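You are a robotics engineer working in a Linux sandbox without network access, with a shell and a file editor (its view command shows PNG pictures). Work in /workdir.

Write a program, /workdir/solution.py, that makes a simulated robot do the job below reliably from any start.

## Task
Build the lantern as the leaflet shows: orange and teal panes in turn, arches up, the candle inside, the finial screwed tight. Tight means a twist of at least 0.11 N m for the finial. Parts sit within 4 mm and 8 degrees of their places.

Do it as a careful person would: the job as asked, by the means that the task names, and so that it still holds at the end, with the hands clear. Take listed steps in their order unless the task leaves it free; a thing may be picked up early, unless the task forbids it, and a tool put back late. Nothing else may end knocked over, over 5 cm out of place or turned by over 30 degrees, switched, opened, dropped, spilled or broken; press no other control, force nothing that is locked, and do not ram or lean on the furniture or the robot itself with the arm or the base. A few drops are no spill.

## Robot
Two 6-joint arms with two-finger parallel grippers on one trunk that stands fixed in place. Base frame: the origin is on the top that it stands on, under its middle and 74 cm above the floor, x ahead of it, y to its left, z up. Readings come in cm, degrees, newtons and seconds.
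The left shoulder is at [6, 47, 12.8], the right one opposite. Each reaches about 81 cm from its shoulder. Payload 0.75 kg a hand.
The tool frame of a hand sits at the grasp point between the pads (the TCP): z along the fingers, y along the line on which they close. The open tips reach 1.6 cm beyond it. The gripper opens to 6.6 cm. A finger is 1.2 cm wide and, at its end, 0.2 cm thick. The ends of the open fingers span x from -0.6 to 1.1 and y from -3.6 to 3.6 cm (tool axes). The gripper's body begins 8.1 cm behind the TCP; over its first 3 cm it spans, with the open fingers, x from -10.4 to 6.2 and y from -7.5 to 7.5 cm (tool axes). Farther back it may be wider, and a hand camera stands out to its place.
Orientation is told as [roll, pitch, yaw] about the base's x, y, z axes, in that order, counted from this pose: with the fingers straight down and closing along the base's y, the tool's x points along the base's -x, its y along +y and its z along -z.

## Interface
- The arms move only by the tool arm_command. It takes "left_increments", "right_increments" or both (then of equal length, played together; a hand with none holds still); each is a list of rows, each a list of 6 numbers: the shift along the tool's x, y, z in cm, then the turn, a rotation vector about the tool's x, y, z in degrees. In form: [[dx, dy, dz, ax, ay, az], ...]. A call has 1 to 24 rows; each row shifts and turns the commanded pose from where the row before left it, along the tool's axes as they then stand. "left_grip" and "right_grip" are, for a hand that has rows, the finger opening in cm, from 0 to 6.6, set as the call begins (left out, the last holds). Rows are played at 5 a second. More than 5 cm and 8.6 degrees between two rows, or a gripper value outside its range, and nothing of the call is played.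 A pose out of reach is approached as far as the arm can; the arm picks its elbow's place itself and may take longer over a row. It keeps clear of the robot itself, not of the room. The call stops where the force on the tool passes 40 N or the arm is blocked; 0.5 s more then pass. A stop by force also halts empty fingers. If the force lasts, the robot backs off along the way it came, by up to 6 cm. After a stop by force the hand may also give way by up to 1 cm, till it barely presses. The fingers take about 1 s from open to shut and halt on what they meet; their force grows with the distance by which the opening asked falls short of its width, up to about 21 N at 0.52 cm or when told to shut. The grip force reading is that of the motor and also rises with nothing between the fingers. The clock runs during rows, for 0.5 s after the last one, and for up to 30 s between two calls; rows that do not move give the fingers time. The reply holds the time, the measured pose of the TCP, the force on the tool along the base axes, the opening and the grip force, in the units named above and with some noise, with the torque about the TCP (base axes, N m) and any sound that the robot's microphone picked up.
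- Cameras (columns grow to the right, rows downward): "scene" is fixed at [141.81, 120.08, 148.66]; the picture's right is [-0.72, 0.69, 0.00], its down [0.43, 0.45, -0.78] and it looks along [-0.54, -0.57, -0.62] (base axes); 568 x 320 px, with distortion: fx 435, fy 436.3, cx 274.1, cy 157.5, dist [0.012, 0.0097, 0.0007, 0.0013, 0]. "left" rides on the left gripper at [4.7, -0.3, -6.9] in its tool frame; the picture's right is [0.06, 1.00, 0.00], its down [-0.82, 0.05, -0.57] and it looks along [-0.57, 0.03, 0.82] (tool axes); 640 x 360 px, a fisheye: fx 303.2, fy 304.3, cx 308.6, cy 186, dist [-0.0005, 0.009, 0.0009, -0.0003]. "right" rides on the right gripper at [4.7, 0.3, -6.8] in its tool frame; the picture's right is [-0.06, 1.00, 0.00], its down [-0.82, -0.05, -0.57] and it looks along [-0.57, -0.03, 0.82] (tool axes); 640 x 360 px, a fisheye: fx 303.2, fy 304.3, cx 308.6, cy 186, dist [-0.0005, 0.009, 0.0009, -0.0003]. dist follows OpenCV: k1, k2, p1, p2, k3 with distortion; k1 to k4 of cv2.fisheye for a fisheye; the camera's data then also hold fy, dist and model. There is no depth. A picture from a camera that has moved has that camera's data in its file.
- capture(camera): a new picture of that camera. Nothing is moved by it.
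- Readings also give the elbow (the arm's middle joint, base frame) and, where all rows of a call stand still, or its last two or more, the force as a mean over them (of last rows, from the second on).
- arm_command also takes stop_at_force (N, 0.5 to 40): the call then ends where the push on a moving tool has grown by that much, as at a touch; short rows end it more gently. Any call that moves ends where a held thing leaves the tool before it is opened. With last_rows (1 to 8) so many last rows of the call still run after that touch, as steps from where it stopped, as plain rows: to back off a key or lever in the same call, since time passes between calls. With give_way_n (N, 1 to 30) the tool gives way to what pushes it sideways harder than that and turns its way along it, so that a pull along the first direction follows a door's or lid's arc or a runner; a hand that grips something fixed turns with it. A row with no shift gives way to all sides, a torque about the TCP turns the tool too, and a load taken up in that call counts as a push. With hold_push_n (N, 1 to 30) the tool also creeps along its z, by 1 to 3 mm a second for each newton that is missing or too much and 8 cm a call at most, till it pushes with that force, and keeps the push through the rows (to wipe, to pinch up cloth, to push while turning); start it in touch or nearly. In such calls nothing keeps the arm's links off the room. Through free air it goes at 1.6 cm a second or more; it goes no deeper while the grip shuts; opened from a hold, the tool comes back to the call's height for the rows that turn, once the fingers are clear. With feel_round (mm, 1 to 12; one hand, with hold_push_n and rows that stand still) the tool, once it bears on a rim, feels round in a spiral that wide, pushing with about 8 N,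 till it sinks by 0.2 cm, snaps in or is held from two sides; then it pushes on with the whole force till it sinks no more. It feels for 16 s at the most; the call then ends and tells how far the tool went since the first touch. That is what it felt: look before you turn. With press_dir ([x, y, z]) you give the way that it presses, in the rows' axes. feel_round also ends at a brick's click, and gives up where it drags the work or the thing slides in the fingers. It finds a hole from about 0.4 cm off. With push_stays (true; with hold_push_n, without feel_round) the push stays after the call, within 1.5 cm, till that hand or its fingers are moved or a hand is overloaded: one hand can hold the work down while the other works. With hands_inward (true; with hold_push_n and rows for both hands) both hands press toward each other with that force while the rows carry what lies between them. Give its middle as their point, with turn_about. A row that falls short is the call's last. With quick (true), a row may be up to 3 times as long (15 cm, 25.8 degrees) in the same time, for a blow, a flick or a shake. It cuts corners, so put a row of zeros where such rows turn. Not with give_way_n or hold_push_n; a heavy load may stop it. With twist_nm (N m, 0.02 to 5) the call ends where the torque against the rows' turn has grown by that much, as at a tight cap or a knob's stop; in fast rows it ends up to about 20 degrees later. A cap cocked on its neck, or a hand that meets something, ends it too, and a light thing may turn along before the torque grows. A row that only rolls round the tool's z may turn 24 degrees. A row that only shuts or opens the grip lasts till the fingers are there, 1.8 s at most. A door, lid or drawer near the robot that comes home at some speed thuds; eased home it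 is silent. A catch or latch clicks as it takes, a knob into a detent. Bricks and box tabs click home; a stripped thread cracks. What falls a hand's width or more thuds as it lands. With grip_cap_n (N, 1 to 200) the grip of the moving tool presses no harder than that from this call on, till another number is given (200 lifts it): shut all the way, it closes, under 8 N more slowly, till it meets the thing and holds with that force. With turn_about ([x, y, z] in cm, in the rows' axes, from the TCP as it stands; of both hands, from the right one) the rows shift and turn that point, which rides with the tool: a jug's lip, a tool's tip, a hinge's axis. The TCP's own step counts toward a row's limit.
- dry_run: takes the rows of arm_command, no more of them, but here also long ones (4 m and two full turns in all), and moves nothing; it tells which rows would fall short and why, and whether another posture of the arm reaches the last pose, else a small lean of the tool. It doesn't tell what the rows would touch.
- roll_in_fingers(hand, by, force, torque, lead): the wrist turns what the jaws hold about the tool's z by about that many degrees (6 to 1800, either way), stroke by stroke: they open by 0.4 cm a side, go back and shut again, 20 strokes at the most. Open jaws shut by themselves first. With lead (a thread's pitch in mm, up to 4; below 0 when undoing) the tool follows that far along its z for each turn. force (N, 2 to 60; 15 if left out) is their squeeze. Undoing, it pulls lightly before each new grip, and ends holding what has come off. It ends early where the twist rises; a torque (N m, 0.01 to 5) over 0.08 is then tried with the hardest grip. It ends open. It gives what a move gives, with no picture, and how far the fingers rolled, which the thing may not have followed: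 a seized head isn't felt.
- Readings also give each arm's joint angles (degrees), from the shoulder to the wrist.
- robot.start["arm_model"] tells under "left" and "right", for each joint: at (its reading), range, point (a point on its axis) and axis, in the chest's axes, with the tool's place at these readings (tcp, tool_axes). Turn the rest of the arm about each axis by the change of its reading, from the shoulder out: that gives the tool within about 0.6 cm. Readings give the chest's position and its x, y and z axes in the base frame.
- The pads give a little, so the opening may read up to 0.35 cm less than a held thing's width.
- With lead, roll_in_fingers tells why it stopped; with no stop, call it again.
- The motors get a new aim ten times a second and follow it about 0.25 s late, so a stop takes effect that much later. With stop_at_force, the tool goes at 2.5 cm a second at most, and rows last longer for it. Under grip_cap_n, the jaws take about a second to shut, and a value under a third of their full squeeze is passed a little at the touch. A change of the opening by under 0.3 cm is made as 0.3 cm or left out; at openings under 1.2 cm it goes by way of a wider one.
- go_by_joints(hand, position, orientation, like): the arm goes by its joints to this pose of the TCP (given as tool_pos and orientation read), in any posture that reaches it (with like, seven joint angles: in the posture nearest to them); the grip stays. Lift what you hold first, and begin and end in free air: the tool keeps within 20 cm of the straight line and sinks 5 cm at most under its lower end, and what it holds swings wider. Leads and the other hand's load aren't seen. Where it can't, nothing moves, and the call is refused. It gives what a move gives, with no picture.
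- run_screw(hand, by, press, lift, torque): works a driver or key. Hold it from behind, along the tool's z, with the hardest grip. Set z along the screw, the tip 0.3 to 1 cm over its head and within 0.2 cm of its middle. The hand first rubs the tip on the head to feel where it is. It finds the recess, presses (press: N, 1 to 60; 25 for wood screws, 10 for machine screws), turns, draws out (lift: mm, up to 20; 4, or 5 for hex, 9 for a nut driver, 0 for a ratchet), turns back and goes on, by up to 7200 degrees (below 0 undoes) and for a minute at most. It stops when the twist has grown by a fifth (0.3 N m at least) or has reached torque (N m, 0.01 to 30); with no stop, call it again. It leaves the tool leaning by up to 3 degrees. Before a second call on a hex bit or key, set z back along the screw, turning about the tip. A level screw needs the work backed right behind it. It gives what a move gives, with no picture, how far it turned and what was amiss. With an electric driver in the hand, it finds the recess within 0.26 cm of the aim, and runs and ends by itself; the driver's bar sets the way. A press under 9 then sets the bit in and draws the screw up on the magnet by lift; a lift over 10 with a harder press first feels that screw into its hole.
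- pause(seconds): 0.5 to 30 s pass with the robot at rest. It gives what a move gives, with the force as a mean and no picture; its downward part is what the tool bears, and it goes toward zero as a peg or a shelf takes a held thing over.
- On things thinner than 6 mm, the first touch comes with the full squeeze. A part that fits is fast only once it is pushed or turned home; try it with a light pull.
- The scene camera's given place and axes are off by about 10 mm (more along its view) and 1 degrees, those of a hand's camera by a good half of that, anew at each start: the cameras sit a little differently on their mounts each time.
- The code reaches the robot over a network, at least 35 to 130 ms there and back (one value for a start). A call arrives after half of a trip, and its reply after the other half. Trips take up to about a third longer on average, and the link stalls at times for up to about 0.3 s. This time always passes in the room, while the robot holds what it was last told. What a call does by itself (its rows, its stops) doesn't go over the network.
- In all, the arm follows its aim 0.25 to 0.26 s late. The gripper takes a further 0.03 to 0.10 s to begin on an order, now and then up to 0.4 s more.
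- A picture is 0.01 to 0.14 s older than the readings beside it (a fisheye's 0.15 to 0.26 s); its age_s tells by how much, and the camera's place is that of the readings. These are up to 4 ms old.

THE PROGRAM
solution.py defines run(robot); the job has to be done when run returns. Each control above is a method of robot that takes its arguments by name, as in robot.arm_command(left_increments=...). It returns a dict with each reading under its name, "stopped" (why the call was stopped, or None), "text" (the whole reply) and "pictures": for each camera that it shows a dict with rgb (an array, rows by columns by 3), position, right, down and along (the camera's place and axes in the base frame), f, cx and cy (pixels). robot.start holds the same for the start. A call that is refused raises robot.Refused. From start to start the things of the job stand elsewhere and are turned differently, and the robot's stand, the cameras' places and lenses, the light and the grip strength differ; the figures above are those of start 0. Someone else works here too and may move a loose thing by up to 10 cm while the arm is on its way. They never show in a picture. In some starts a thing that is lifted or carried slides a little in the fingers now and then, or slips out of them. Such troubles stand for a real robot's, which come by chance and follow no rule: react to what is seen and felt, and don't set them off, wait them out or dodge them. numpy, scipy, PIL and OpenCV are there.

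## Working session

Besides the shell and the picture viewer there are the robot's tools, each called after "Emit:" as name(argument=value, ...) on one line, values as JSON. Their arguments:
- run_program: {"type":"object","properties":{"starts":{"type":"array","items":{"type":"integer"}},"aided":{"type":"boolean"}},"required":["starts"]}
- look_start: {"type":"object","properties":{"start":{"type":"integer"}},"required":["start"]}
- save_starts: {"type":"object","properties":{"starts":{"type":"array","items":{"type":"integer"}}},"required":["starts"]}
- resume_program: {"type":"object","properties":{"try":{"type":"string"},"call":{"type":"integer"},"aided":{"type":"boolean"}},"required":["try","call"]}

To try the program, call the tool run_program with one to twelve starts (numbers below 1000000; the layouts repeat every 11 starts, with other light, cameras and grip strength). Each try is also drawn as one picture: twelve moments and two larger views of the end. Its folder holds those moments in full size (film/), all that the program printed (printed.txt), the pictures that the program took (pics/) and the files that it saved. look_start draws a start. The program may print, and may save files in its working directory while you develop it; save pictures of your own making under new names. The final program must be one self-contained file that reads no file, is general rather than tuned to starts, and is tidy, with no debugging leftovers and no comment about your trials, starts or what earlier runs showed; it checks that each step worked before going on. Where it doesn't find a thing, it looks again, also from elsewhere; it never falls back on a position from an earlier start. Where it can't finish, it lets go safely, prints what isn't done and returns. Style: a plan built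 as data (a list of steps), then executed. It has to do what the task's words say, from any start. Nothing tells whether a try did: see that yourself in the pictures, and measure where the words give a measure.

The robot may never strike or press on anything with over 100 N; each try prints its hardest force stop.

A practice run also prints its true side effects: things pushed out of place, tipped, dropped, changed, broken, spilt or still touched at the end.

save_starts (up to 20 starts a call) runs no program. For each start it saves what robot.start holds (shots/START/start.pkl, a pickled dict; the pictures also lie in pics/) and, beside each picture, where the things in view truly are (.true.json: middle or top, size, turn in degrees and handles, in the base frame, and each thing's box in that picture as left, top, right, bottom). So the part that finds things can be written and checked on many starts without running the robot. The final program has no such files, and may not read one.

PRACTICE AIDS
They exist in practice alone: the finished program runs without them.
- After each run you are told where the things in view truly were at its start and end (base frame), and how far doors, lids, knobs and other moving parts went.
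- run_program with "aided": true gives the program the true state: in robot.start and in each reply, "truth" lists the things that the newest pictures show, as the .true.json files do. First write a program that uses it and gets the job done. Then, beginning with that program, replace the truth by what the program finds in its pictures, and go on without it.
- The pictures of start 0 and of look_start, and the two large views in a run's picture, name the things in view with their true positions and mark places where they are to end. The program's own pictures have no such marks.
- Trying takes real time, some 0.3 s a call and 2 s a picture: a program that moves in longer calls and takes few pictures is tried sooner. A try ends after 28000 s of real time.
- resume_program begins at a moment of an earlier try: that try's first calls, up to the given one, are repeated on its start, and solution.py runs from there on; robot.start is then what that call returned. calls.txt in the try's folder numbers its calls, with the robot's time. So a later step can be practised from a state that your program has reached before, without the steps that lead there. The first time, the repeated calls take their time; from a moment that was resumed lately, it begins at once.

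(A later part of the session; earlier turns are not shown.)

Emit:
run_program(starts=[4], aided=true)

```text
start 4: the program ran to its end; ended at 138 s after 88 calls; force stops 0; side effects: lantern candle is still touched; picture: runs/016_start4/film.png
truly, at the start (base frame, cm): lantern base middle [19.5, 3.9, 1.3], turned -113.0 degrees; lantern post middle [6.3, 30.7, 7.1], turned -7.0 degrees; orange pane middle [2.7, -10.3, 5.9], turned -7.0 degrees; lantern post middle [5.6, 25.7, 7.1], turned -7.0 degrees; orange pane middle [2.2, -13.9, 5.9], turned -7.0 degrees; lantern post middle [5.0, 20.8, 7.1], turned -7.0 degrees; orange pane middle [1.8, -17.4, 5.9], turned -7.0 degrees; lantern post middle [11.3, 30.1, 7.1], turned -7.0 degrees; teal pane middle [1.3, -21.0, 5.9], turned -7.0 degrees; lantern post middle [10.6, 25.1, 7.1], turned -7.0 degrees; teal pane middle [0.8, -24.6, 5.9], turned -7.0 degrees; lantern post middle [10.0, 20.1, 7.1], turned -7.0 degrees; teal pane middle [0.4, -28.2, 5.9], turned -7.0 degrees; battery candle middle [19.7, 26.3, 3.9], turned -114.0 degrees; lantern roof middle [21.1, -26.4, 4.1], turned -100.0 degrees; finial middle [30.4, 29.3, 1.9], turned -112.0 degrees
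truly, at the end (base frame, cm): lantern base middle [14.8, -1.5, 1.3], turned -101.0 degrees; lantern post middle [6.3, 30.7, 7.1], turned -7.0 degrees; orange pane middle [2.7, -10.3, 5.9], turned -7.0 degrees; lantern post middle [5.6, 25.7, 7.1], turned -7.0 degrees; orange pane middle [2.2, -13.9, 5.9], turned -7.0 degrees; lantern post middle [5.0, 20.8, 7.1], turned -7.0 degrees; orange pane middle [1.8, -17.4, 5.9], turned -7.0 degrees; lantern post middle [11.3, 30.1, 7.1], turned -7.0 degrees; teal pane middle [1.3, -21.0, 5.9], turned -7.0 degrees; lantern post middle [10.6, 25.1, 7.1], turned -7.0 degrees; teal pane middle [0.8, -24.6, 5.9], turned -7.0 degrees; lantern post middle [10.0, 20.1, 7.1], turned -7.0 degrees; teal pane middle [0.4, -28.2, 5.9], turned -7.0 degrees; battery candle middle [16.7, -0.7, 6.7], turned -154.0 degrees; lantern roof middle [21.1, -26.4, 4.1], turned -100.0 degrees; finial middle [30.4, 29.3, 1.9], turned -112.0 degrees
4.74
[  18.78   -0.28    0.15    0.92    0.44 -102.1 ]
[  18.61   -0.64    0.13    0.52   -0.33 -101.98]
[  18.56   -0.68    0.13    0.52   -0.34 -101.89]
  refit base 0.17 50 [ 0.21 -0.94  0.02 -0.57  0.4   0.77]
== state 45 base t=91
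  grasp 0.06 (0, 330)
  refit candle 0.65 65 [-0.1   0.12 -0.1   0.05 -0.38  0.  ]
  width 3.62 [ 0.08  0.    0.04 -0.14  0.05 -0.29]
  held 0.55 [ 0.03 -0.03 -0.02 -0.23  0.24 -0.  ] base 0.17 24 [-0.11 -0.15  0.06  0.06  0.    0.26]
  settled 5 [-0.08  0.1   1.6   0.32  0.24  0.  ]
  peck [-0.04  0.    1.21 -0.07 -0.08  0.05] []
  held 0.57 [ 0.   -0.    0.   -0.1  -0.04 -0.  ] base 0.19 27 [-0.07 -0.04 -0.1   0.14  0.06  0.37]
  settled 4 [-0.02 -0.01  1.66 -0.02  0.06  0.15]
  peck [ 0.05 -0.09  1.23 -0.42 -0.47  0.01] []
  held 0.55 [-0.    0.   -0.    0.09  0.11 -0.  ] base 0.21 29 [-0.06 -0.03 -0.09  0.11 -0.01  0.02]
  settled 1 [-0.04  0.03  1.8   0.01  0.22 -0.06]
  peck [ 0.12 -0.11  1.31 -0.44 -0.39 -0.01] []
  held 0.51 [-0.   -0.    0.01 -0.03  0.04 -0.  ] base 0.20 27 [-0.03 -0.02 -0.04  0.14 -0.01  0.07]
  settled 5 [ 0.   -0.09  1.8  -0.1  -0.07 -0.2 ]
  peck [ 0.09 -0.16  1.38 -0.37 -0.55 -0.05] []
  held 0.54 [-0.   -0.   -0.01 -0.03  0.    0.  ] base 0.20 27 [ 0.01 -0.    0.01  0.16 -0.01  0.11]
  settled 5 [-0.03 -0.06  1.89 -0.13  0.    0.15]
  peck [ 0.15 -0.19  1.38 -0.61 -0.67 -0.08] []
Traceback (most recent call last):
  File "solution.py", line 867, in run
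    try: main(robot)
         ~~~~^^^^^^^
  File "solution.py", line 918, in main
    insert(b, A, CANDLE_KIND, held, seat, [.2, .2, .1, 1, 1, .01]); A.grip(5); b.base.parts['candle'] = CANDLE, seat
    ~~~~~~^^^^^^^^^^^^^^^^^^^^^^^^^^^^^^^^^^^^^^^^^^^^^^^^^^^^^^^^
  File "solution.py", line 891, in insert
    raise Trouble('no')
<run_path>.Trouble: no
```

```bash
cd /workdir; ls; ls src dev; wc -l src/*.py dev/*.py
```

```text
dev
pics
runs
shots
solution.py
src
start0
tmp
dev:
e1.py
e10.py
e2.py
e3.py
e4.py
e5.py
e6.py
e7.py
e8.py
e9.py
fitbase.py
fitfinger.py
kin_test.py
lib0.py
log.py
mont.py
off.py
plot.py
sfit.py
vis0.py

src:
a_geom.py
b_arm.py
c_shape.py
d_parts.py
e_view.py
f_calib.py
g_things.py
h_builder.py
   92 src/a_geom.py
  180 src/b_arm.py
  115 src/c_shape.py
   64 src/d_parts.py
  130 src/e_view.py
   61 src/f_calib.py
   55 src/g_things.py
  109 src/h_builder.py
   24 dev/e1.py
   58 dev/e10.py
   40 dev/e2.py
   45 dev/e3.py
   25 dev/e4.py
   26 dev/e5.py
   17 dev/e6.py
   59 dev/e7.py
   90 dev/e8.py
   10 dev/e9.py
   62 dev/fitbase.py
   45 dev/fitfinger.py
   21 dev/kin_test.py
   75 dev/lib0.py
   63 dev/log.py
   16 dev/mont.py
   63 dev/off.py
   13 dev/plot.py
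   38 dev/sfit.py
   81 dev/vis0.py
 1677 total
```

```bash
cd /workdir; cat src/a_geom.py src/b_arm.py
```

```text
import cv2
import numpy as np
from scipy.optimize import least_squares
from scipy.spatial import ConvexHull
from scipy.spatial.transform import Rotation

# ----------------------------------------------------------------------------
# Poses: 4 x 4 matrices, centimetres and degrees
# ----------------------------------------------------------------------------


class Trouble(Exception):
    """A step did not work."""


def turn(axis, degrees):
    c, s = np.cos(np.radians(degrees)), np.sin(np.radians(degrees))
    i, j = (axis + 1) % 3, (axis + 2) % 3
    T = np.eye(4)
    T[i, i], T[i, j], T[j, i], T[j, j] = c, -s, s, c
    return T


def shift(x=0.0, y=0.0, z=0.0):
    T = np.eye(4)
    T[:3, 3] = x, y, z
    return T


def upright(x, y, z=0.0, yaw=0.0):
    return shift(x, y, z) @ turn(2, yaw)


DOWN = turn(1, 180)


def hand_pose(x, y, z, yaw=0.0, pitch=0.0):
    """Fingers down; at yaw 0 the hand's camera looks towards +x."""
    return upright(x, y, z, yaw) @ turn(1, pitch) @ DOWN


def from_vector(v):
    T = shift(*v[:3])
    T[:3, :3] = Rotation.from_rotvec(v[3:], degrees=True).as_matrix()
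    return T


def to_vector(T):
    return np.r_[T[:3, 3], Rotation.from_matrix(T[:3, :3]).as_rotvec(degrees=True)]


def inverse(T):
    out = np.eye(4)
    out[:3, :3] = T[:3, :3].T
    out[:3, 3] = -T[:3, :3].T @ T[:3, 3]
    return out


def apply(T, points):
    return np.asarray(points, float) @ T[:3, :3].T + T[:3, 3]


def yaw_of(T):
    return np.degrees(np.arctan2(T[1, 0] - T[0, 1], T[0, 0] + T[1, 1]))


def tilt_of(T):
    return np.degrees(np.arccos(np.clip(T[2, 2], -1, 1)))


def wrap(angle, period=360.0):
    return (angle + period / 2) % period - period / 2


def polar(radius, degrees, z=0.0):
    a = np.radians(degrees)
    return np.stack(np.broadcast_arrays(radius * np.cos(a), radius * np.sin(a), z), -1)


def unit(v):
    return v / (np.linalg.norm(v, axis=-1, keepdims=True) + 1e-12)


def grid(*axes):
    return np.stack(np.meshgrid(*axes, indexing="ij"), -1).reshape(-1, len(axes))


def span(half, step):
    n = int(round(half / step))
    return np.arange(-n, n + 1) * step


# ----------------------------------------------------------------------------
# The arms
# ----------------------------------------------------------------------------

UPPER_ARM, FOREARM, WRIST, REACH = (5.96, 30.0), 30.0, 19.97, 59.8
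FINGERTIP = shift(0.25, 0.0, 1.6)          # the middle of the fingertips in the tool frame
JOINT_PLAY = np.array([0.12, 0.6, 0.4, 0.2, 0.25, 0.15])   # lag of each joint behind its aim
JOINT_LOW = np.array([-170, -100, 14, -170, -100, -171])
JOINT_HIGH = np.array([170, 68, 174, 170, 123, 171])
ROOM_BY_WALL, ROOM_IN_THE_OPEN = 15.4, 22.0


class Arm:
    """One arm. Poses are those of the fingertips, corrected by the calibration."""

    def __init__(self, robot, side):
        self.robot, self.side = robot, side
        self.sign = 1 if side == "right" else -1
        chest = np.array(robot.start["chest position"])
        self.shoulder = chest + robot.start["arm_model"][side]["point"][1]
        self.room = ROOM_BY_WALL           # how far the upper arm may lean out sideways
        self.errors = np.zeros(15)         # joint offsets, sag, turn of the camera's mount
        self.take(robot.start)
        self.aim = self.q.copy()
        picture = robot.start["pictures"][side]
        eye = shift(*picture["position"])
        eye[:3, :3] = Rotation.from_matrix(np.c_[picture["right"], picture["down"], picture["along"]]).as_matrix()
        self.eye = inverse(self.pose) @ eye   # the camera, seen from the fingertips

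    def forward(self, q):
        s = self.sign
        return (shift(*self.shoulder) @ turn(2, s * q[0]) @ turn(1, q[1])
                @ shift(UPPER_ARM[0], 0, UPPER_ARM[1]) @ turn(1, q[2]) @ shift(z=FOREARM)
                @ turn(2, s * q[3]) @ turn(1, q[4]) @ turn(2, s * q[5]) @ shift(z=WRIST))

    def backward(self, T):
        """Joint angles for a tool pose as the motors read it; None if out of reach."""
        w = T[:3, 3] - WRIST * T[:3, 2] - self.shoulder
        a, b, d = np.hypot(*UPPER_ARM), FOREARM, np.linalg.norm(w)
        if not 8 < d < a + b:
            return None
        bend = np.degrees(np.arctan2(*UPPER_ARM))
        waist = np.degrees(np.arctan2(w[1], w[0]))
        elbow = np.degrees(np.arccos((d * d - a * a - b * b) / (2 * a * b))) + bend
        lift = np.degrees(np.arctan2(np.hypot(w[0], w[1]), w[2])
                          - np.arccos((d * d + a * a - b * b) / (2 * a * d))) - bend
        M = (turn(2, waist) @ turn(1, lift + elbow))[:3, :3].T @ T[:3, :3]
        roll, pitch, spin = np.degrees([np.arctan2(M[1, 2], M[0, 2]), np.arccos(np.clip(M[2, 2], -1, 1)),
                                        np.arctan2(M[2, 1], -M[2, 0])])
        s = self.sign
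        return np.array([s * waist, lift, elbow, s * roll, pitch, s * spin])

    def true_joints(self, q, errors):
        upper, fore, hand = np.sin(np.radians([q[1] + 11, q[1] + q[2], q[1] + q[2] + q[4]]))
        sag = errors[6:9] * [(upper + fore) / 2, fore, hand]
        return q + errors[:6] + [0, sag[0], sag[1], 0, sag[2], 0]

    def pose_at(self, q, errors=None):
        e = self.errors if errors is None else errors
        return self.forward(self.true_joints(q, e)) @ FINGERTIP @ from_vector(e[9:])

    def joints_for(self, T):
        """Joint readings that put the fingertips at T; None if out of reach."""
        true = self.backward(T @ inverse(FINGERTIP @ from_vector(self.errors[9:])))
        if true is None:
            return None
        q = true
        for _ in range(2):
            q = q + true - self.true_joints(q, self.errors)
        return q if np.all(q > JOINT_LOW) and np.all(q < JOINT_HIGH) and self.lean(q) < self.room else None

    @staticmethod
    def lean(q):
        """How far the top of the upper arm stands out sideways behind the shoulder."""
        waist, lift = np.radians(q[:2])
        return -UPPER_ARM[1] * np.sin(lift) * np.sin(waist) + 3.5 * abs(np.cos(waist))

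    @property
    def pose(self):
        return self.pose_at(self.q)

    def take(self, reply):
        """Take in the readings of a reply."""
        T = shift(*reply[self.side + "_tool_pos"])
        T[:3, :3] = Rotation.from_euler("xyz", reply[self.side + "_orientation"], degrees=True).as_matrix()
        told = np.delete(reply[self.side + "_joint angles"], 2)
        finer = self.backward(T @ DOWN)
        self.q = told if finer is None else told + np.clip(wrap(finer - told), -0.06, 0.06)
        self.width = reply[self.side + "_gripper_width"]
        self.reply = reply

    def play(self, aims, grip=None, **options):
        """Send joint aims as rows, cut to the length that a row may have."""
        rows, last = [], self.aim
        for aim in aims:
            step = to_vector(inverse(self.forward(last)) @ self.forward(aim))
            n = int(max(np.linalg.norm(step[:3]) / 4.5, np.linalg.norm(step[3:]) / 7.8)) + 1
            for q in np.linspace(last, aim, n + 1)[1:]:
                rows.append((to_vector(inverse(self.forward(last)) @ self.forward(q)).tolist(), q))
                last = q
        if grip is not None:
            options[self.side + "_grip"] = float(grip)
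        for k in range(0, len(rows), 24):
            part = rows[k:k + 24]
            self.take(self.robot.arm_command(**{self.side + "_increments": [r for r, _ in part]}, **options))
            self.aim = part[-1][1]
            if self.reply["stopped"] or np.abs(self.aim - self.q).max() > 12:
                self.aim = self.q.copy()
                return False
        return True

    def need(self, T):
        q = self.joints_for(T)
        if q is None:
            raise Trouble("a place is out of the %s arm's reach" % self.side)
        return q

    def follow(self, path, learn=0.0, still=0, **options):
        """Follow a path of joint angles, leading each joint by its lag.

        With learn, that share of the error at the end corrects the aim (in free air only).
        """
        aims, last, lead = [], self.q, np.zeros(6)
        for q in path:
            lead = np.clip(lead + q - last, -JOINT_PLAY, JOINT_PLAY)
            aims.append(q + lead)
            last = q
        done = self.play(aims + aims[-1:] * still, **options)
        if done and learn:
            miss = last - self.q
            small = np.clip(miss, -JOINT_PLAY - 0.3, JOINT_PLAY + 0.3)
            self.aim = self.aim - learn * small - 0.9 * (miss - small)
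        return done

    def line(self, T, start=None, pace=3.0, height=None):
        """Joint angles along the straight line to T; with a height, along an arc at that height or above."""
        A = self.pose if start is None else start
        first, last = self.q if start is None else self.need(A), self.need(T)
        way = T[:3, 3] - A[:3, 3]
        n = int(max(np.linalg.norm(way) / pace, np.abs(last - first)[[0, 3, 4, 5]].max() / (2.2 * pace))) + 1
        path = []
        for share in [] if n < 2 else (1 - np.cos(np.linspace(0, np.pi, n + 2)[1:-1])) / 2:
            P, point = self.pose_at(first + share * (last - first)), A[:3, 3] + share * way
            if height is None:
                P[:3, 3] = point
            else:
                P = self.raised(P, max(height, point[2]))
            path.append(self.need(P))
        return path + [last]

    def raised(self, T, height):
        """The pose T at that height, or as high as the arm reaches there."""
        wrist = apply(T, [0, 0, -WRIST - FINGERTIP[2, 3]]) - self.shoulder
        room = np.sqrt(max(REACH ** 2 - wrist[0] ** 2 - wrist[1] ** 2, 0)) - wrist[2]
        return shift(z=min(height - T[2, 3], room)) @ T

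    def move(self, T, pace=3.0, learn=0.3, **options):
        return self.follow(self.line(T, pace=pace), learn, **options)

    def travel(self, T, height, **options):
        """Straight up to a height, across, and straight down to T."""
        up, over = (max(P, self.raised(P, height), key=lambda Q: Q[2, 3]) for P in (self.pose, T))
        path = self.line(up) + self.line(over, up, height=height) + self.line(T, over)
        if not self.follow(path, 0.3, **options):
            raise Trouble("the %s arm was stopped on its way" % self.side)

    def settle(self, T, point=(0, 0, 0), across=0.06, along=0.2, tries=8):
        """Move till a point that rides with the hand is where pose T has it."""
        for _ in range(tries):
            self.move(T)
            miss = apply(self.pose, point) - apply(T, point)
            if np.hypot(*miss[:2]) < across and abs(miss[2]) < along:
                break
        return miss

    def grip(self, width, **options):
        self.play([self.aim], grip=width, **options)
        return self.width
```

```bash
cd /workdir; cat src/c_shape.py src/d_parts.py src/e_view.py
```

```text
# ----------------------------------------------------------------------------
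# Shapes: edges (point and direction) to match, and convex solids that hide edges
# ----------------------------------------------------------------------------


def segment(a, b, step=0.4, trim=0.15):
    a, b = np.asarray(a, float), np.asarray(b, float)
    length = np.linalg.norm(b - a)
    t = np.linspace(trim / length, 1 - trim / length, max(2, int(length / step)))[:, None]
    return np.hstack([a + t * (b - a), np.tile((b - a) / length, (len(t), 1))])


def arc(radius, z, first=0, last=360, step=0.4):
    n = max(2, int(np.radians(last - first) * radius / step))
    a = first + (last - first) * (np.arange(n) + 0.5) / n
    return np.hstack([polar(radius, a, z), polar(1, a + 90)])


def outline(corners, step=0.4, trim=0.15):
    return np.vstack([segment(a, b, step, trim) for a, b in zip(corners, np.roll(corners, -1, 0))])


def faces(*polygons):
    """The planes (outward normal, distance) of the convex solid around some polygons."""
    planes = ConvexHull(np.vstack(polygons)).equations * [1, 1, 1, -1]
    return planes[np.unique(planes.round(4) + 0.0, axis=0, return_index=True)[1]]


def rectangle(x, y, z):
    return np.array([[x, y, z], [-x, y, z], [-x, -y, z], [x, -y, z]], float)


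def hexagon(radius, z):
    return polar(radius, np.arange(6) * 60.0, z)


def moved_edges(T, edges):
    return np.hstack([apply(T, edges[:, :3]), edges[:, 3:] @ T[:3, :3].T])


def moved_solids(T, solids, grow=0.0):
    out = []
    for planes in solids:
        normals = planes[:, :3] @ T[:3, :3].T
        out.append(np.c_[normals, planes[:, 3] + normals @ T[:3, 3] + grow])
    return out


def hidden(points, eye, solids):
    """Which points one of the solids hides from the eye."""
    out = np.zeros(len(points), bool)
    for planes in solids:
        a = points @ planes[:, :3].T - planes[:, 3]
        b = planes[:, :3] @ eye - planes[:, 3]
        t = a / np.where(np.abs(a - b) < 1e-9, 1e-9, a - b)
        enter = np.where((a > 0) & (b <= 0), t, 0).max(1)
        leave = np.where((a <= 0) & (b > 0), t, 1).min(1)
        out |= (enter < leave) & ~((a > 0) & (b > 0)).any(1)
    return out


class Shape:
    def __init__(self):
        self.lines, self.cones, self.solids = np.zeros((0, 6)), [], []

    def draw(self, *edges):
        self.lines = np.vstack([self.lines, *edges])
        return self

    def prism(self, lower, upper, step=0.5, rims=(True, True), ribs=True):
        self.solids.append(faces(lower, upper))
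        self.draw(*[outline(np.asarray(p), step) for p, on in zip((lower, upper), rims) if on])
        return self.draw(*[segment(a, b, step, 0.1) for a, b in zip(lower, upper) if ribs])

    def cone(self, r0, z0, r1, z1, step=0.4, rims=(True, True), sides=True):
        around = np.arange(16) * 22.5
        self.solids.append(faces(polar(r0, around, z0), polar(r1, around, z1)))
        if sides:
            self.cones.append((np.eye(4), r0, z0, r1, z1, step))
        return self.draw(*[arc(r, z, step=step) for r, z, on in zip((r0, r1), (z0, z1), rims) if on])

    def add(self, other, T=np.eye(4)):
        self.cones += [(T @ cone[0], *cone[1:]) for cone in other.cones]
        self.solids += moved_solids(T, other.solids)
        return self.draw(moved_edges(T, other.lines))

    def edges(self, eye):
        """The edges and outlines that the eye (in the shape's frame) can see."""
        parts = [self.lines]
        for T, r0, z0, r1, z1, step in self.cones:
            e = apply(inverse(T), eye)
            c = (r0 + (r1 - r0) / (z1 - z0) * (e[2] - z0)) / (np.hypot(e[0], e[1]) + 1e-9)
            for side in (-1, 1) if abs(c) < 0.98 else ():
                a = np.degrees(np.arctan2(e[1], e[0]) + side * np.arccos(c))
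                parts.append(moved_edges(T, segment(polar(r0, a, z0), polar(r1, a, z1), step, 0.1)))
        edges = np.vstack(parts)
        return edges[~hidden(edges[:, :3], eye, moved_solids(np.eye(4), self.solids, -0.04))]


def finger_shape(width):
    """Both fingers, in the frame of the fingertips."""
    def cut(side, depth, thickness):
        back, front, gap = -0.52 - 0.363 * depth, 0.52 + 0.175 * depth, 0.101 * depth
        corners = np.array([[front, gap, -depth], [back, gap, -depth], [back, thickness, -depth], [front, thickness, -depth]])
        return (corners + [0, width / 2, 0]) * [1, side, 1]

    shape = Shape()
    for side in (-1, 1):
        tip, root = cut(side, 0, 0.004), cut(side, 3, 1.525)
        shape.draw(segment(tip[0], tip[1], 0.1, 0.2), segment(tip[3], root[3], 0.25, 0.3),
                   segment(tip[1], root[1], 0.25, 0.3))
        shape.solids += [faces(tip, cut(side, 8, 4.06)), faces(cut(side, 4.9, 4.6), cut(side, 8, 8.0))]
    return shape


# ----------------------------------------------------------------------------
# The parts of the kit
# ----------------------------------------------------------------------------

SOCKET_RADIUS, SOCKET_TOP = 6.5, 2.6
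POST_HEIGHT, PEG, PANE_HEIGHT, COLLAR_TOP = 12.7, 1.8, 10.8, 7.41


def base_shape():
    sixth = Shape().cone(1.35, 0.9, 1.35, SOCKET_TOP, rims=(False, False), sides=False)
    sixth.draw(arc(1.35, SOCKET_TOP, -100, 100, 0.35),
               outline(polar(0.82, np.array([180, 300, 60]), SOCKET_TOP), 0.35, 0.3))
    wall = Shape().prism(rectangle(0.46, 3.25, 0.9), rectangle(0.46, 3.25, SOCKET_TOP), rims=(False, False), ribs=False)
    wall.draw(*[segment([x, -1.8, SOCKET_TOP], [x, 1.8, SOCKET_TOP]) for x in (-0.46, 0.46)])
    shape = Shape().prism(hexagon(9, 0), hexagon(9, 0.6), 0.55)
    for k in range(6):
        shape.add(sixth, turn(2, 60 * k) @ shift(SOCKET_RADIUS))
        shape.add(wall, turn(2, 60 * k + 30) @ shift(SOCKET_RADIUS * np.cos(np.pi / 6)))
    return shape.draw(arc(2.41, 2.27, step=0.5), arc(1.99, 2.27, step=0.5))


def post_shape():
    third = Shape().draw(arc(0.875, POST_HEIGHT, 16, 104, 0.22), arc(0.9, PEG, 16, 104, 0.15),
                         segment([0.335, -0.2, POST_HEIGHT], [0.335, 0.2, POST_HEIGHT], 0.13, 0.08))
    for y in (-0.2, 0.2):
        third.draw(segment([0.335, y, POST_HEIGHT], [0.875, y, POST_HEIGHT], 0.13, 0.1),
                   segment([0.875, y, PEG], [0.875, y, POST_HEIGHT], 0.7, 0.4))
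    shape = Shape().cone(0.9, PEG, 0.9, POST_HEIGHT, 0.5, (False, False))
    for k in range(3):
        shape.add(third, turn(2, 120 * k))
    return shape


def candle_shape():
    shape = Shape().cone(1.89, 0, 1.89, 5.65, 0.3, (True, False)).cone(1.89, 5.65, 1.73, 5.8, 0.3, (False, True), False)
    return shape.cone(0.13, 5.9, 0.46, 6.62, 0.2, (False, False)).cone(0.46, 6.62, 0.03, 7.8, 0.2, (False, False))


def box_shape(x, y, z, step=0.5):
    return Shape().prism(rectangle(x / 2, y / 2, 0), rectangle(x / 2, y / 2, z), step)


def roof_shape():
    shape = Shape().prism(hexagon(8, 0), hexagon(8.5, 1.43), ribs=False)
    shape.solids.append(faces(hexagon(8.5, 1.43), hexagon(5.31, 2.48)))
    shape.prism(hexagon(5.31, 2.48), hexagon(4.5, 3.97))
    shape.prism(hexagon(4.5, 3.97), hexagon(1.4, 5.67), rims=(False, False))
    return shape.cone(1.5, 5.4, 1.5, COLLAR_TOP, 0.3, (False, True)).cone(0.3, COLLAR_TOP, 0.3, 8.1, 0.2, (False, True))


def finial_shape():
    shape = Shape().cone(1.32, 0, 1.32, 1.35, 0.2).cone(1.32, 1.35, 0.63, 1.67, rims=(False, False), sides=False)
    return shape.cone(0.63, 1.67, 0.965, 2.46, 0.2, (False, False)).cone(0.965, 2.46, 0.05, 3.8, 0.2, (False, False))


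BASE, POST, CANDLE, ROOF, FINIAL = base_shape(), post_shape(), candle_shape(), roof_shape(), finial_shape()
MAST = Shape().cone(5.5, 0, 5.5, 3).cone(4, 3, 4, 10).cone(2.3, 10, 2.3, 70)
PANE, BLOCK, RACK = box_shape(5.7, 0.3, PANE_HEIGHT, 0.35), box_shape(9.6, 15, 2.4), box_shape(7, 21.2, 2.1)
BLOCK_SEATS = [shift(x, y, 0.7) for x in (-2.5, 2.5) for y in (-5, 0, 5)]
RACK_SEATS = [shift(0, y, 0.5) for y in np.arange(-9, 10, 3.6)]
SOCKETS = [turn(2, 60 * k) @ upright(SOCKET_RADIUS, 0, SOCKET_TOP - PEG, 60) for k in range(6)]
SLOTS = [turn(2, 60 * k + 30) @ shift(SOCKET_RADIUS * np.cos(np.pi / 6), 0, SOCKET_TOP) @ turn(2, 90) for k in range(6)]


# ----------------------------------------------------------------------------
# Pictures of the hand cameras, and fitting shapes to them
# ----------------------------------------------------------------------------


def sample(image, uv):
    uv = np.asarray(uv, np.float32)
    flat = uv.reshape(-1, 2)
    padded = np.vstack([flat, np.zeros((-len(flat) % 1024, 2), np.float32)]).reshape(-1, 1024, 2)
    out = cv2.remap(image, padded, None, cv2.INTER_LINEAR, borderMode=cv2.BORDER_REPLICATE)
    return out.reshape((-1,) + image.shape[2:])[:len(flat)].reshape(uv.shape[:-1] + image.shape[2:])


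class Fit:
    """A fitted pose, the share of its edges that were found, and how well they pin it."""

    def __init__(self, pose, share, count, information):
        self.pose, self.share, self.count, self.information = pose, share, count, information


class View:
    def __init__(self, picture, arm):
        self.rgb, self.arm, self.q, self.width = picture["rgb"], arm, arm.q.copy(), arm.width
        self.focal = np.array([picture["f"], picture["fy"]])
        self.centre = np.array([picture["cx"], picture["cy"]])
        self.dist = np.array(picture["dist"], float)
        self.size = np.array(self.rgb.shape[1::-1])
        self.image = cv2.GaussianBlur(12 * np.sqrt(self.rgb.astype(np.float32) + 4), (0, 0), 0.7)
        self.locate()

    def locate(self):
        """Place the camera by the arm's calibration."""
        self.hand = self.arm.pose_at(self.q)
        self.camera = self.hand @ self.arm.eye
        self.eye = self.camera[:3, 3]
        self.fingers = moved_solids(self.hand, finger_shape(self.width).solids, 0.1)

    def project(self, points):
        c = (np.asarray(points, float) - self.eye) @ self.camera[:3, :3]
        r = np.hypot(c[..., 0], c[..., 1]) + 1e-12
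        t = np.arctan2(r, c[..., 2])
        bent = t * np.polyval(np.r_[self.dist[::-1], 1], t * t)
        return self.centre + self.focal * c[..., :2] * (bent / r)[..., None]

    def inside(self, uv, border=4):
        return (np.all((uv > border) & (uv < self.size - border), -1)
                & (np.linalg.norm((uv - self.centre) / self.focal, axis=-1) < 1.02))

    def visible(self, shape, T, blockers):
        edges = shape.edges(apply(inverse(T), self.eye))
        points = apply(T, edges[:, :3])
        return edges[self.inside(self.project(points)) & ~hidden(points, self.eye, blockers)]

    def crossing(self, edges):
        """Where edges lie in the picture, and the directions along and across them."""
        uv = self.project(edges[:, :3])
        along = unit(self.project(edges[:, :3] + 0.01 * edges[:, 3:]) - uv)
        return uv, along, along[:, ::-1] * [-1, 1]

    def find_edges(self, edges, reach):
        """The nearest clear edge of the picture across each given one, within reach pixels."""
        uv, along, across = self.crossing(edges)
        s = span(reach + 1, 0.5)
        line = uv[:, None] + s[:, None] * across[:, None]
        profile = sum(sample(self.image, line + k * along[:, None]) for k in (-1, 0, 1)) / 3
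        slope = np.linalg.norm(profile[:, 2:] - profile[:, :-2], axis=2) / np.sqrt(3)
        s, middle = s[2:-2], slope[:, 1:-1]
        peaks = (middle >= slope[:, :-2]) & (middle >= slope[:, 2:]) & (middle > 2.0)
        merit = peaks * np.minimum(middle, 10) * np.exp(-(s / reach) ** 2)
        i, k = merit.argmax(1), np.arange(len(edges))
        a, b, c = slope[k, i], slope[k, i + 1], slope[k, i + 2]
        offset = s[i] + np.clip(0.25 * (a - c) / np.minimum(a - 2 * b + c, -1e-6), -0.25, 0.25)
        return uv + offset[:, None] * across, across, merit.max(1) > 0

    def fit(self, shape, T, sigma, blockers=(), reaches=(5, 3, 2, 2), prior=None):
        """Fit a shape's pose; sigma tells how far (cm, degrees, in its frame) it may be from the prior."""
        prior = T if prior is None else prior
        stiffness = 1 / np.maximum(np.asarray(sigma, float), 1e-4) ** 2
        blockers = self.fingers + list(blockers)
        for reach in reaches:
            edges = self.visible(shape, T, blockers)
            if len(edges) < 8:
                return Fit(prior, 0.0, 0, np.zeros((6, 6)))
            found, across, ok = self.find_edges(moved_edges(T, edges), reach)
            for _ in range(3):
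                points = apply(T, edges[:, :3])
                uv = self.project(points)
                miss = np.sum((found - uv) * across, 1)
                pull = np.stack([np.sum((self.project(points + 0.01 * T[:3, k]) - uv) * across, 1) / 0.01
                                 for k in range(3)], 1)
                J = np.hstack([pull, np.radians(np.cross(edges[:, :3], pull))])
                weight = ok / (1 + (miss / (0.25 * reach)) ** 2) / (0.5 * reach) ** 2
                information = J.T @ (J * weight[:, None])
                away = to_vector(inverse(prior) @ T)
                T = T @ from_vector(np.linalg.solve(information + np.diag(stiffness),
                                                    J.T @ (weight * miss) - stiffness * away))
        good = ok & (np.abs(miss) < 0.9)
        return Fit(T, good.mean(), int(good.sum()), information)

    def sweep(self, shape, T, offsets, blockers=(), blur=1.5, points=160):
        """Rate many small changes of a pose (rows of 6) by the edges under the shape."""
        edges = self.visible(shape, T, self.fingers + list(blockers))
        if len(edges) < 8:
            return np.zeros(len(offsets))
        edges = edges[::max(1, len(edges) // points)]
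        gx, gy = (cv2.Sobel(self.image, cv2.CV_32F, 1 - k, k, scale=1 / 8) for k in (0, 1))
        xx, yy, xy = (gx * gx).mean(2), (gy * gy).mean(2), (gx * gy).mean(2)
        field = cv2.GaussianBlur(np.dstack([xx - yy, 2 * xy]) / (xx + yy + 9)[..., None], (0, 0), blur)
        across = self.crossing(moved_edges(T, edges))[2]
        doubled = np.c_[across[:, 0] ** 2 - across[:, 1] ** 2, 2 * across[:, 0] * across[:, 1]]
        turns = Rotation.from_rotvec(offsets[:, 3:], degrees=True).as_matrix()
        places = edges[:, :3] @ turns.transpose(0, 2, 1) + offsets[:, None, :3]
        return np.sum(sample(field, self.project(apply(T, places))) * doubled, 2).mean(1)

    def search(self, shape, T, offsets, sigma, blockers=(), blur=1.5, keep=3):
        """Sweep, then fit from the best few places."""
        rating, fits = self.sweep(shape, T, offsets, blockers, blur), []
        steps = np.array([np.diff(np.unique(c)).min() if np.ptp(c) else 1 for c in offsets.T])
        for _ in range(keep):
            best = offsets[rating.argmax()]
            fits.append(self.fit(shape, T @ from_vector(best), sigma, blockers))
            rating[np.all(np.abs(offsets - best) < 2.5 * steps, 1)] = -1
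        return max(fits, key=lambda f: f.count * f.share)


def changes(x=(0, 1), y=(0, 1), z=(0, 1), roll=(0, 1), pitch=(0, 1), yaw=(0, 1)):
    """All combinations of changes of a pose, each given as (half range, step)."""
    return grid(*[span(*r) for r in (x, y, z, roll, pitch, yaw)])
```

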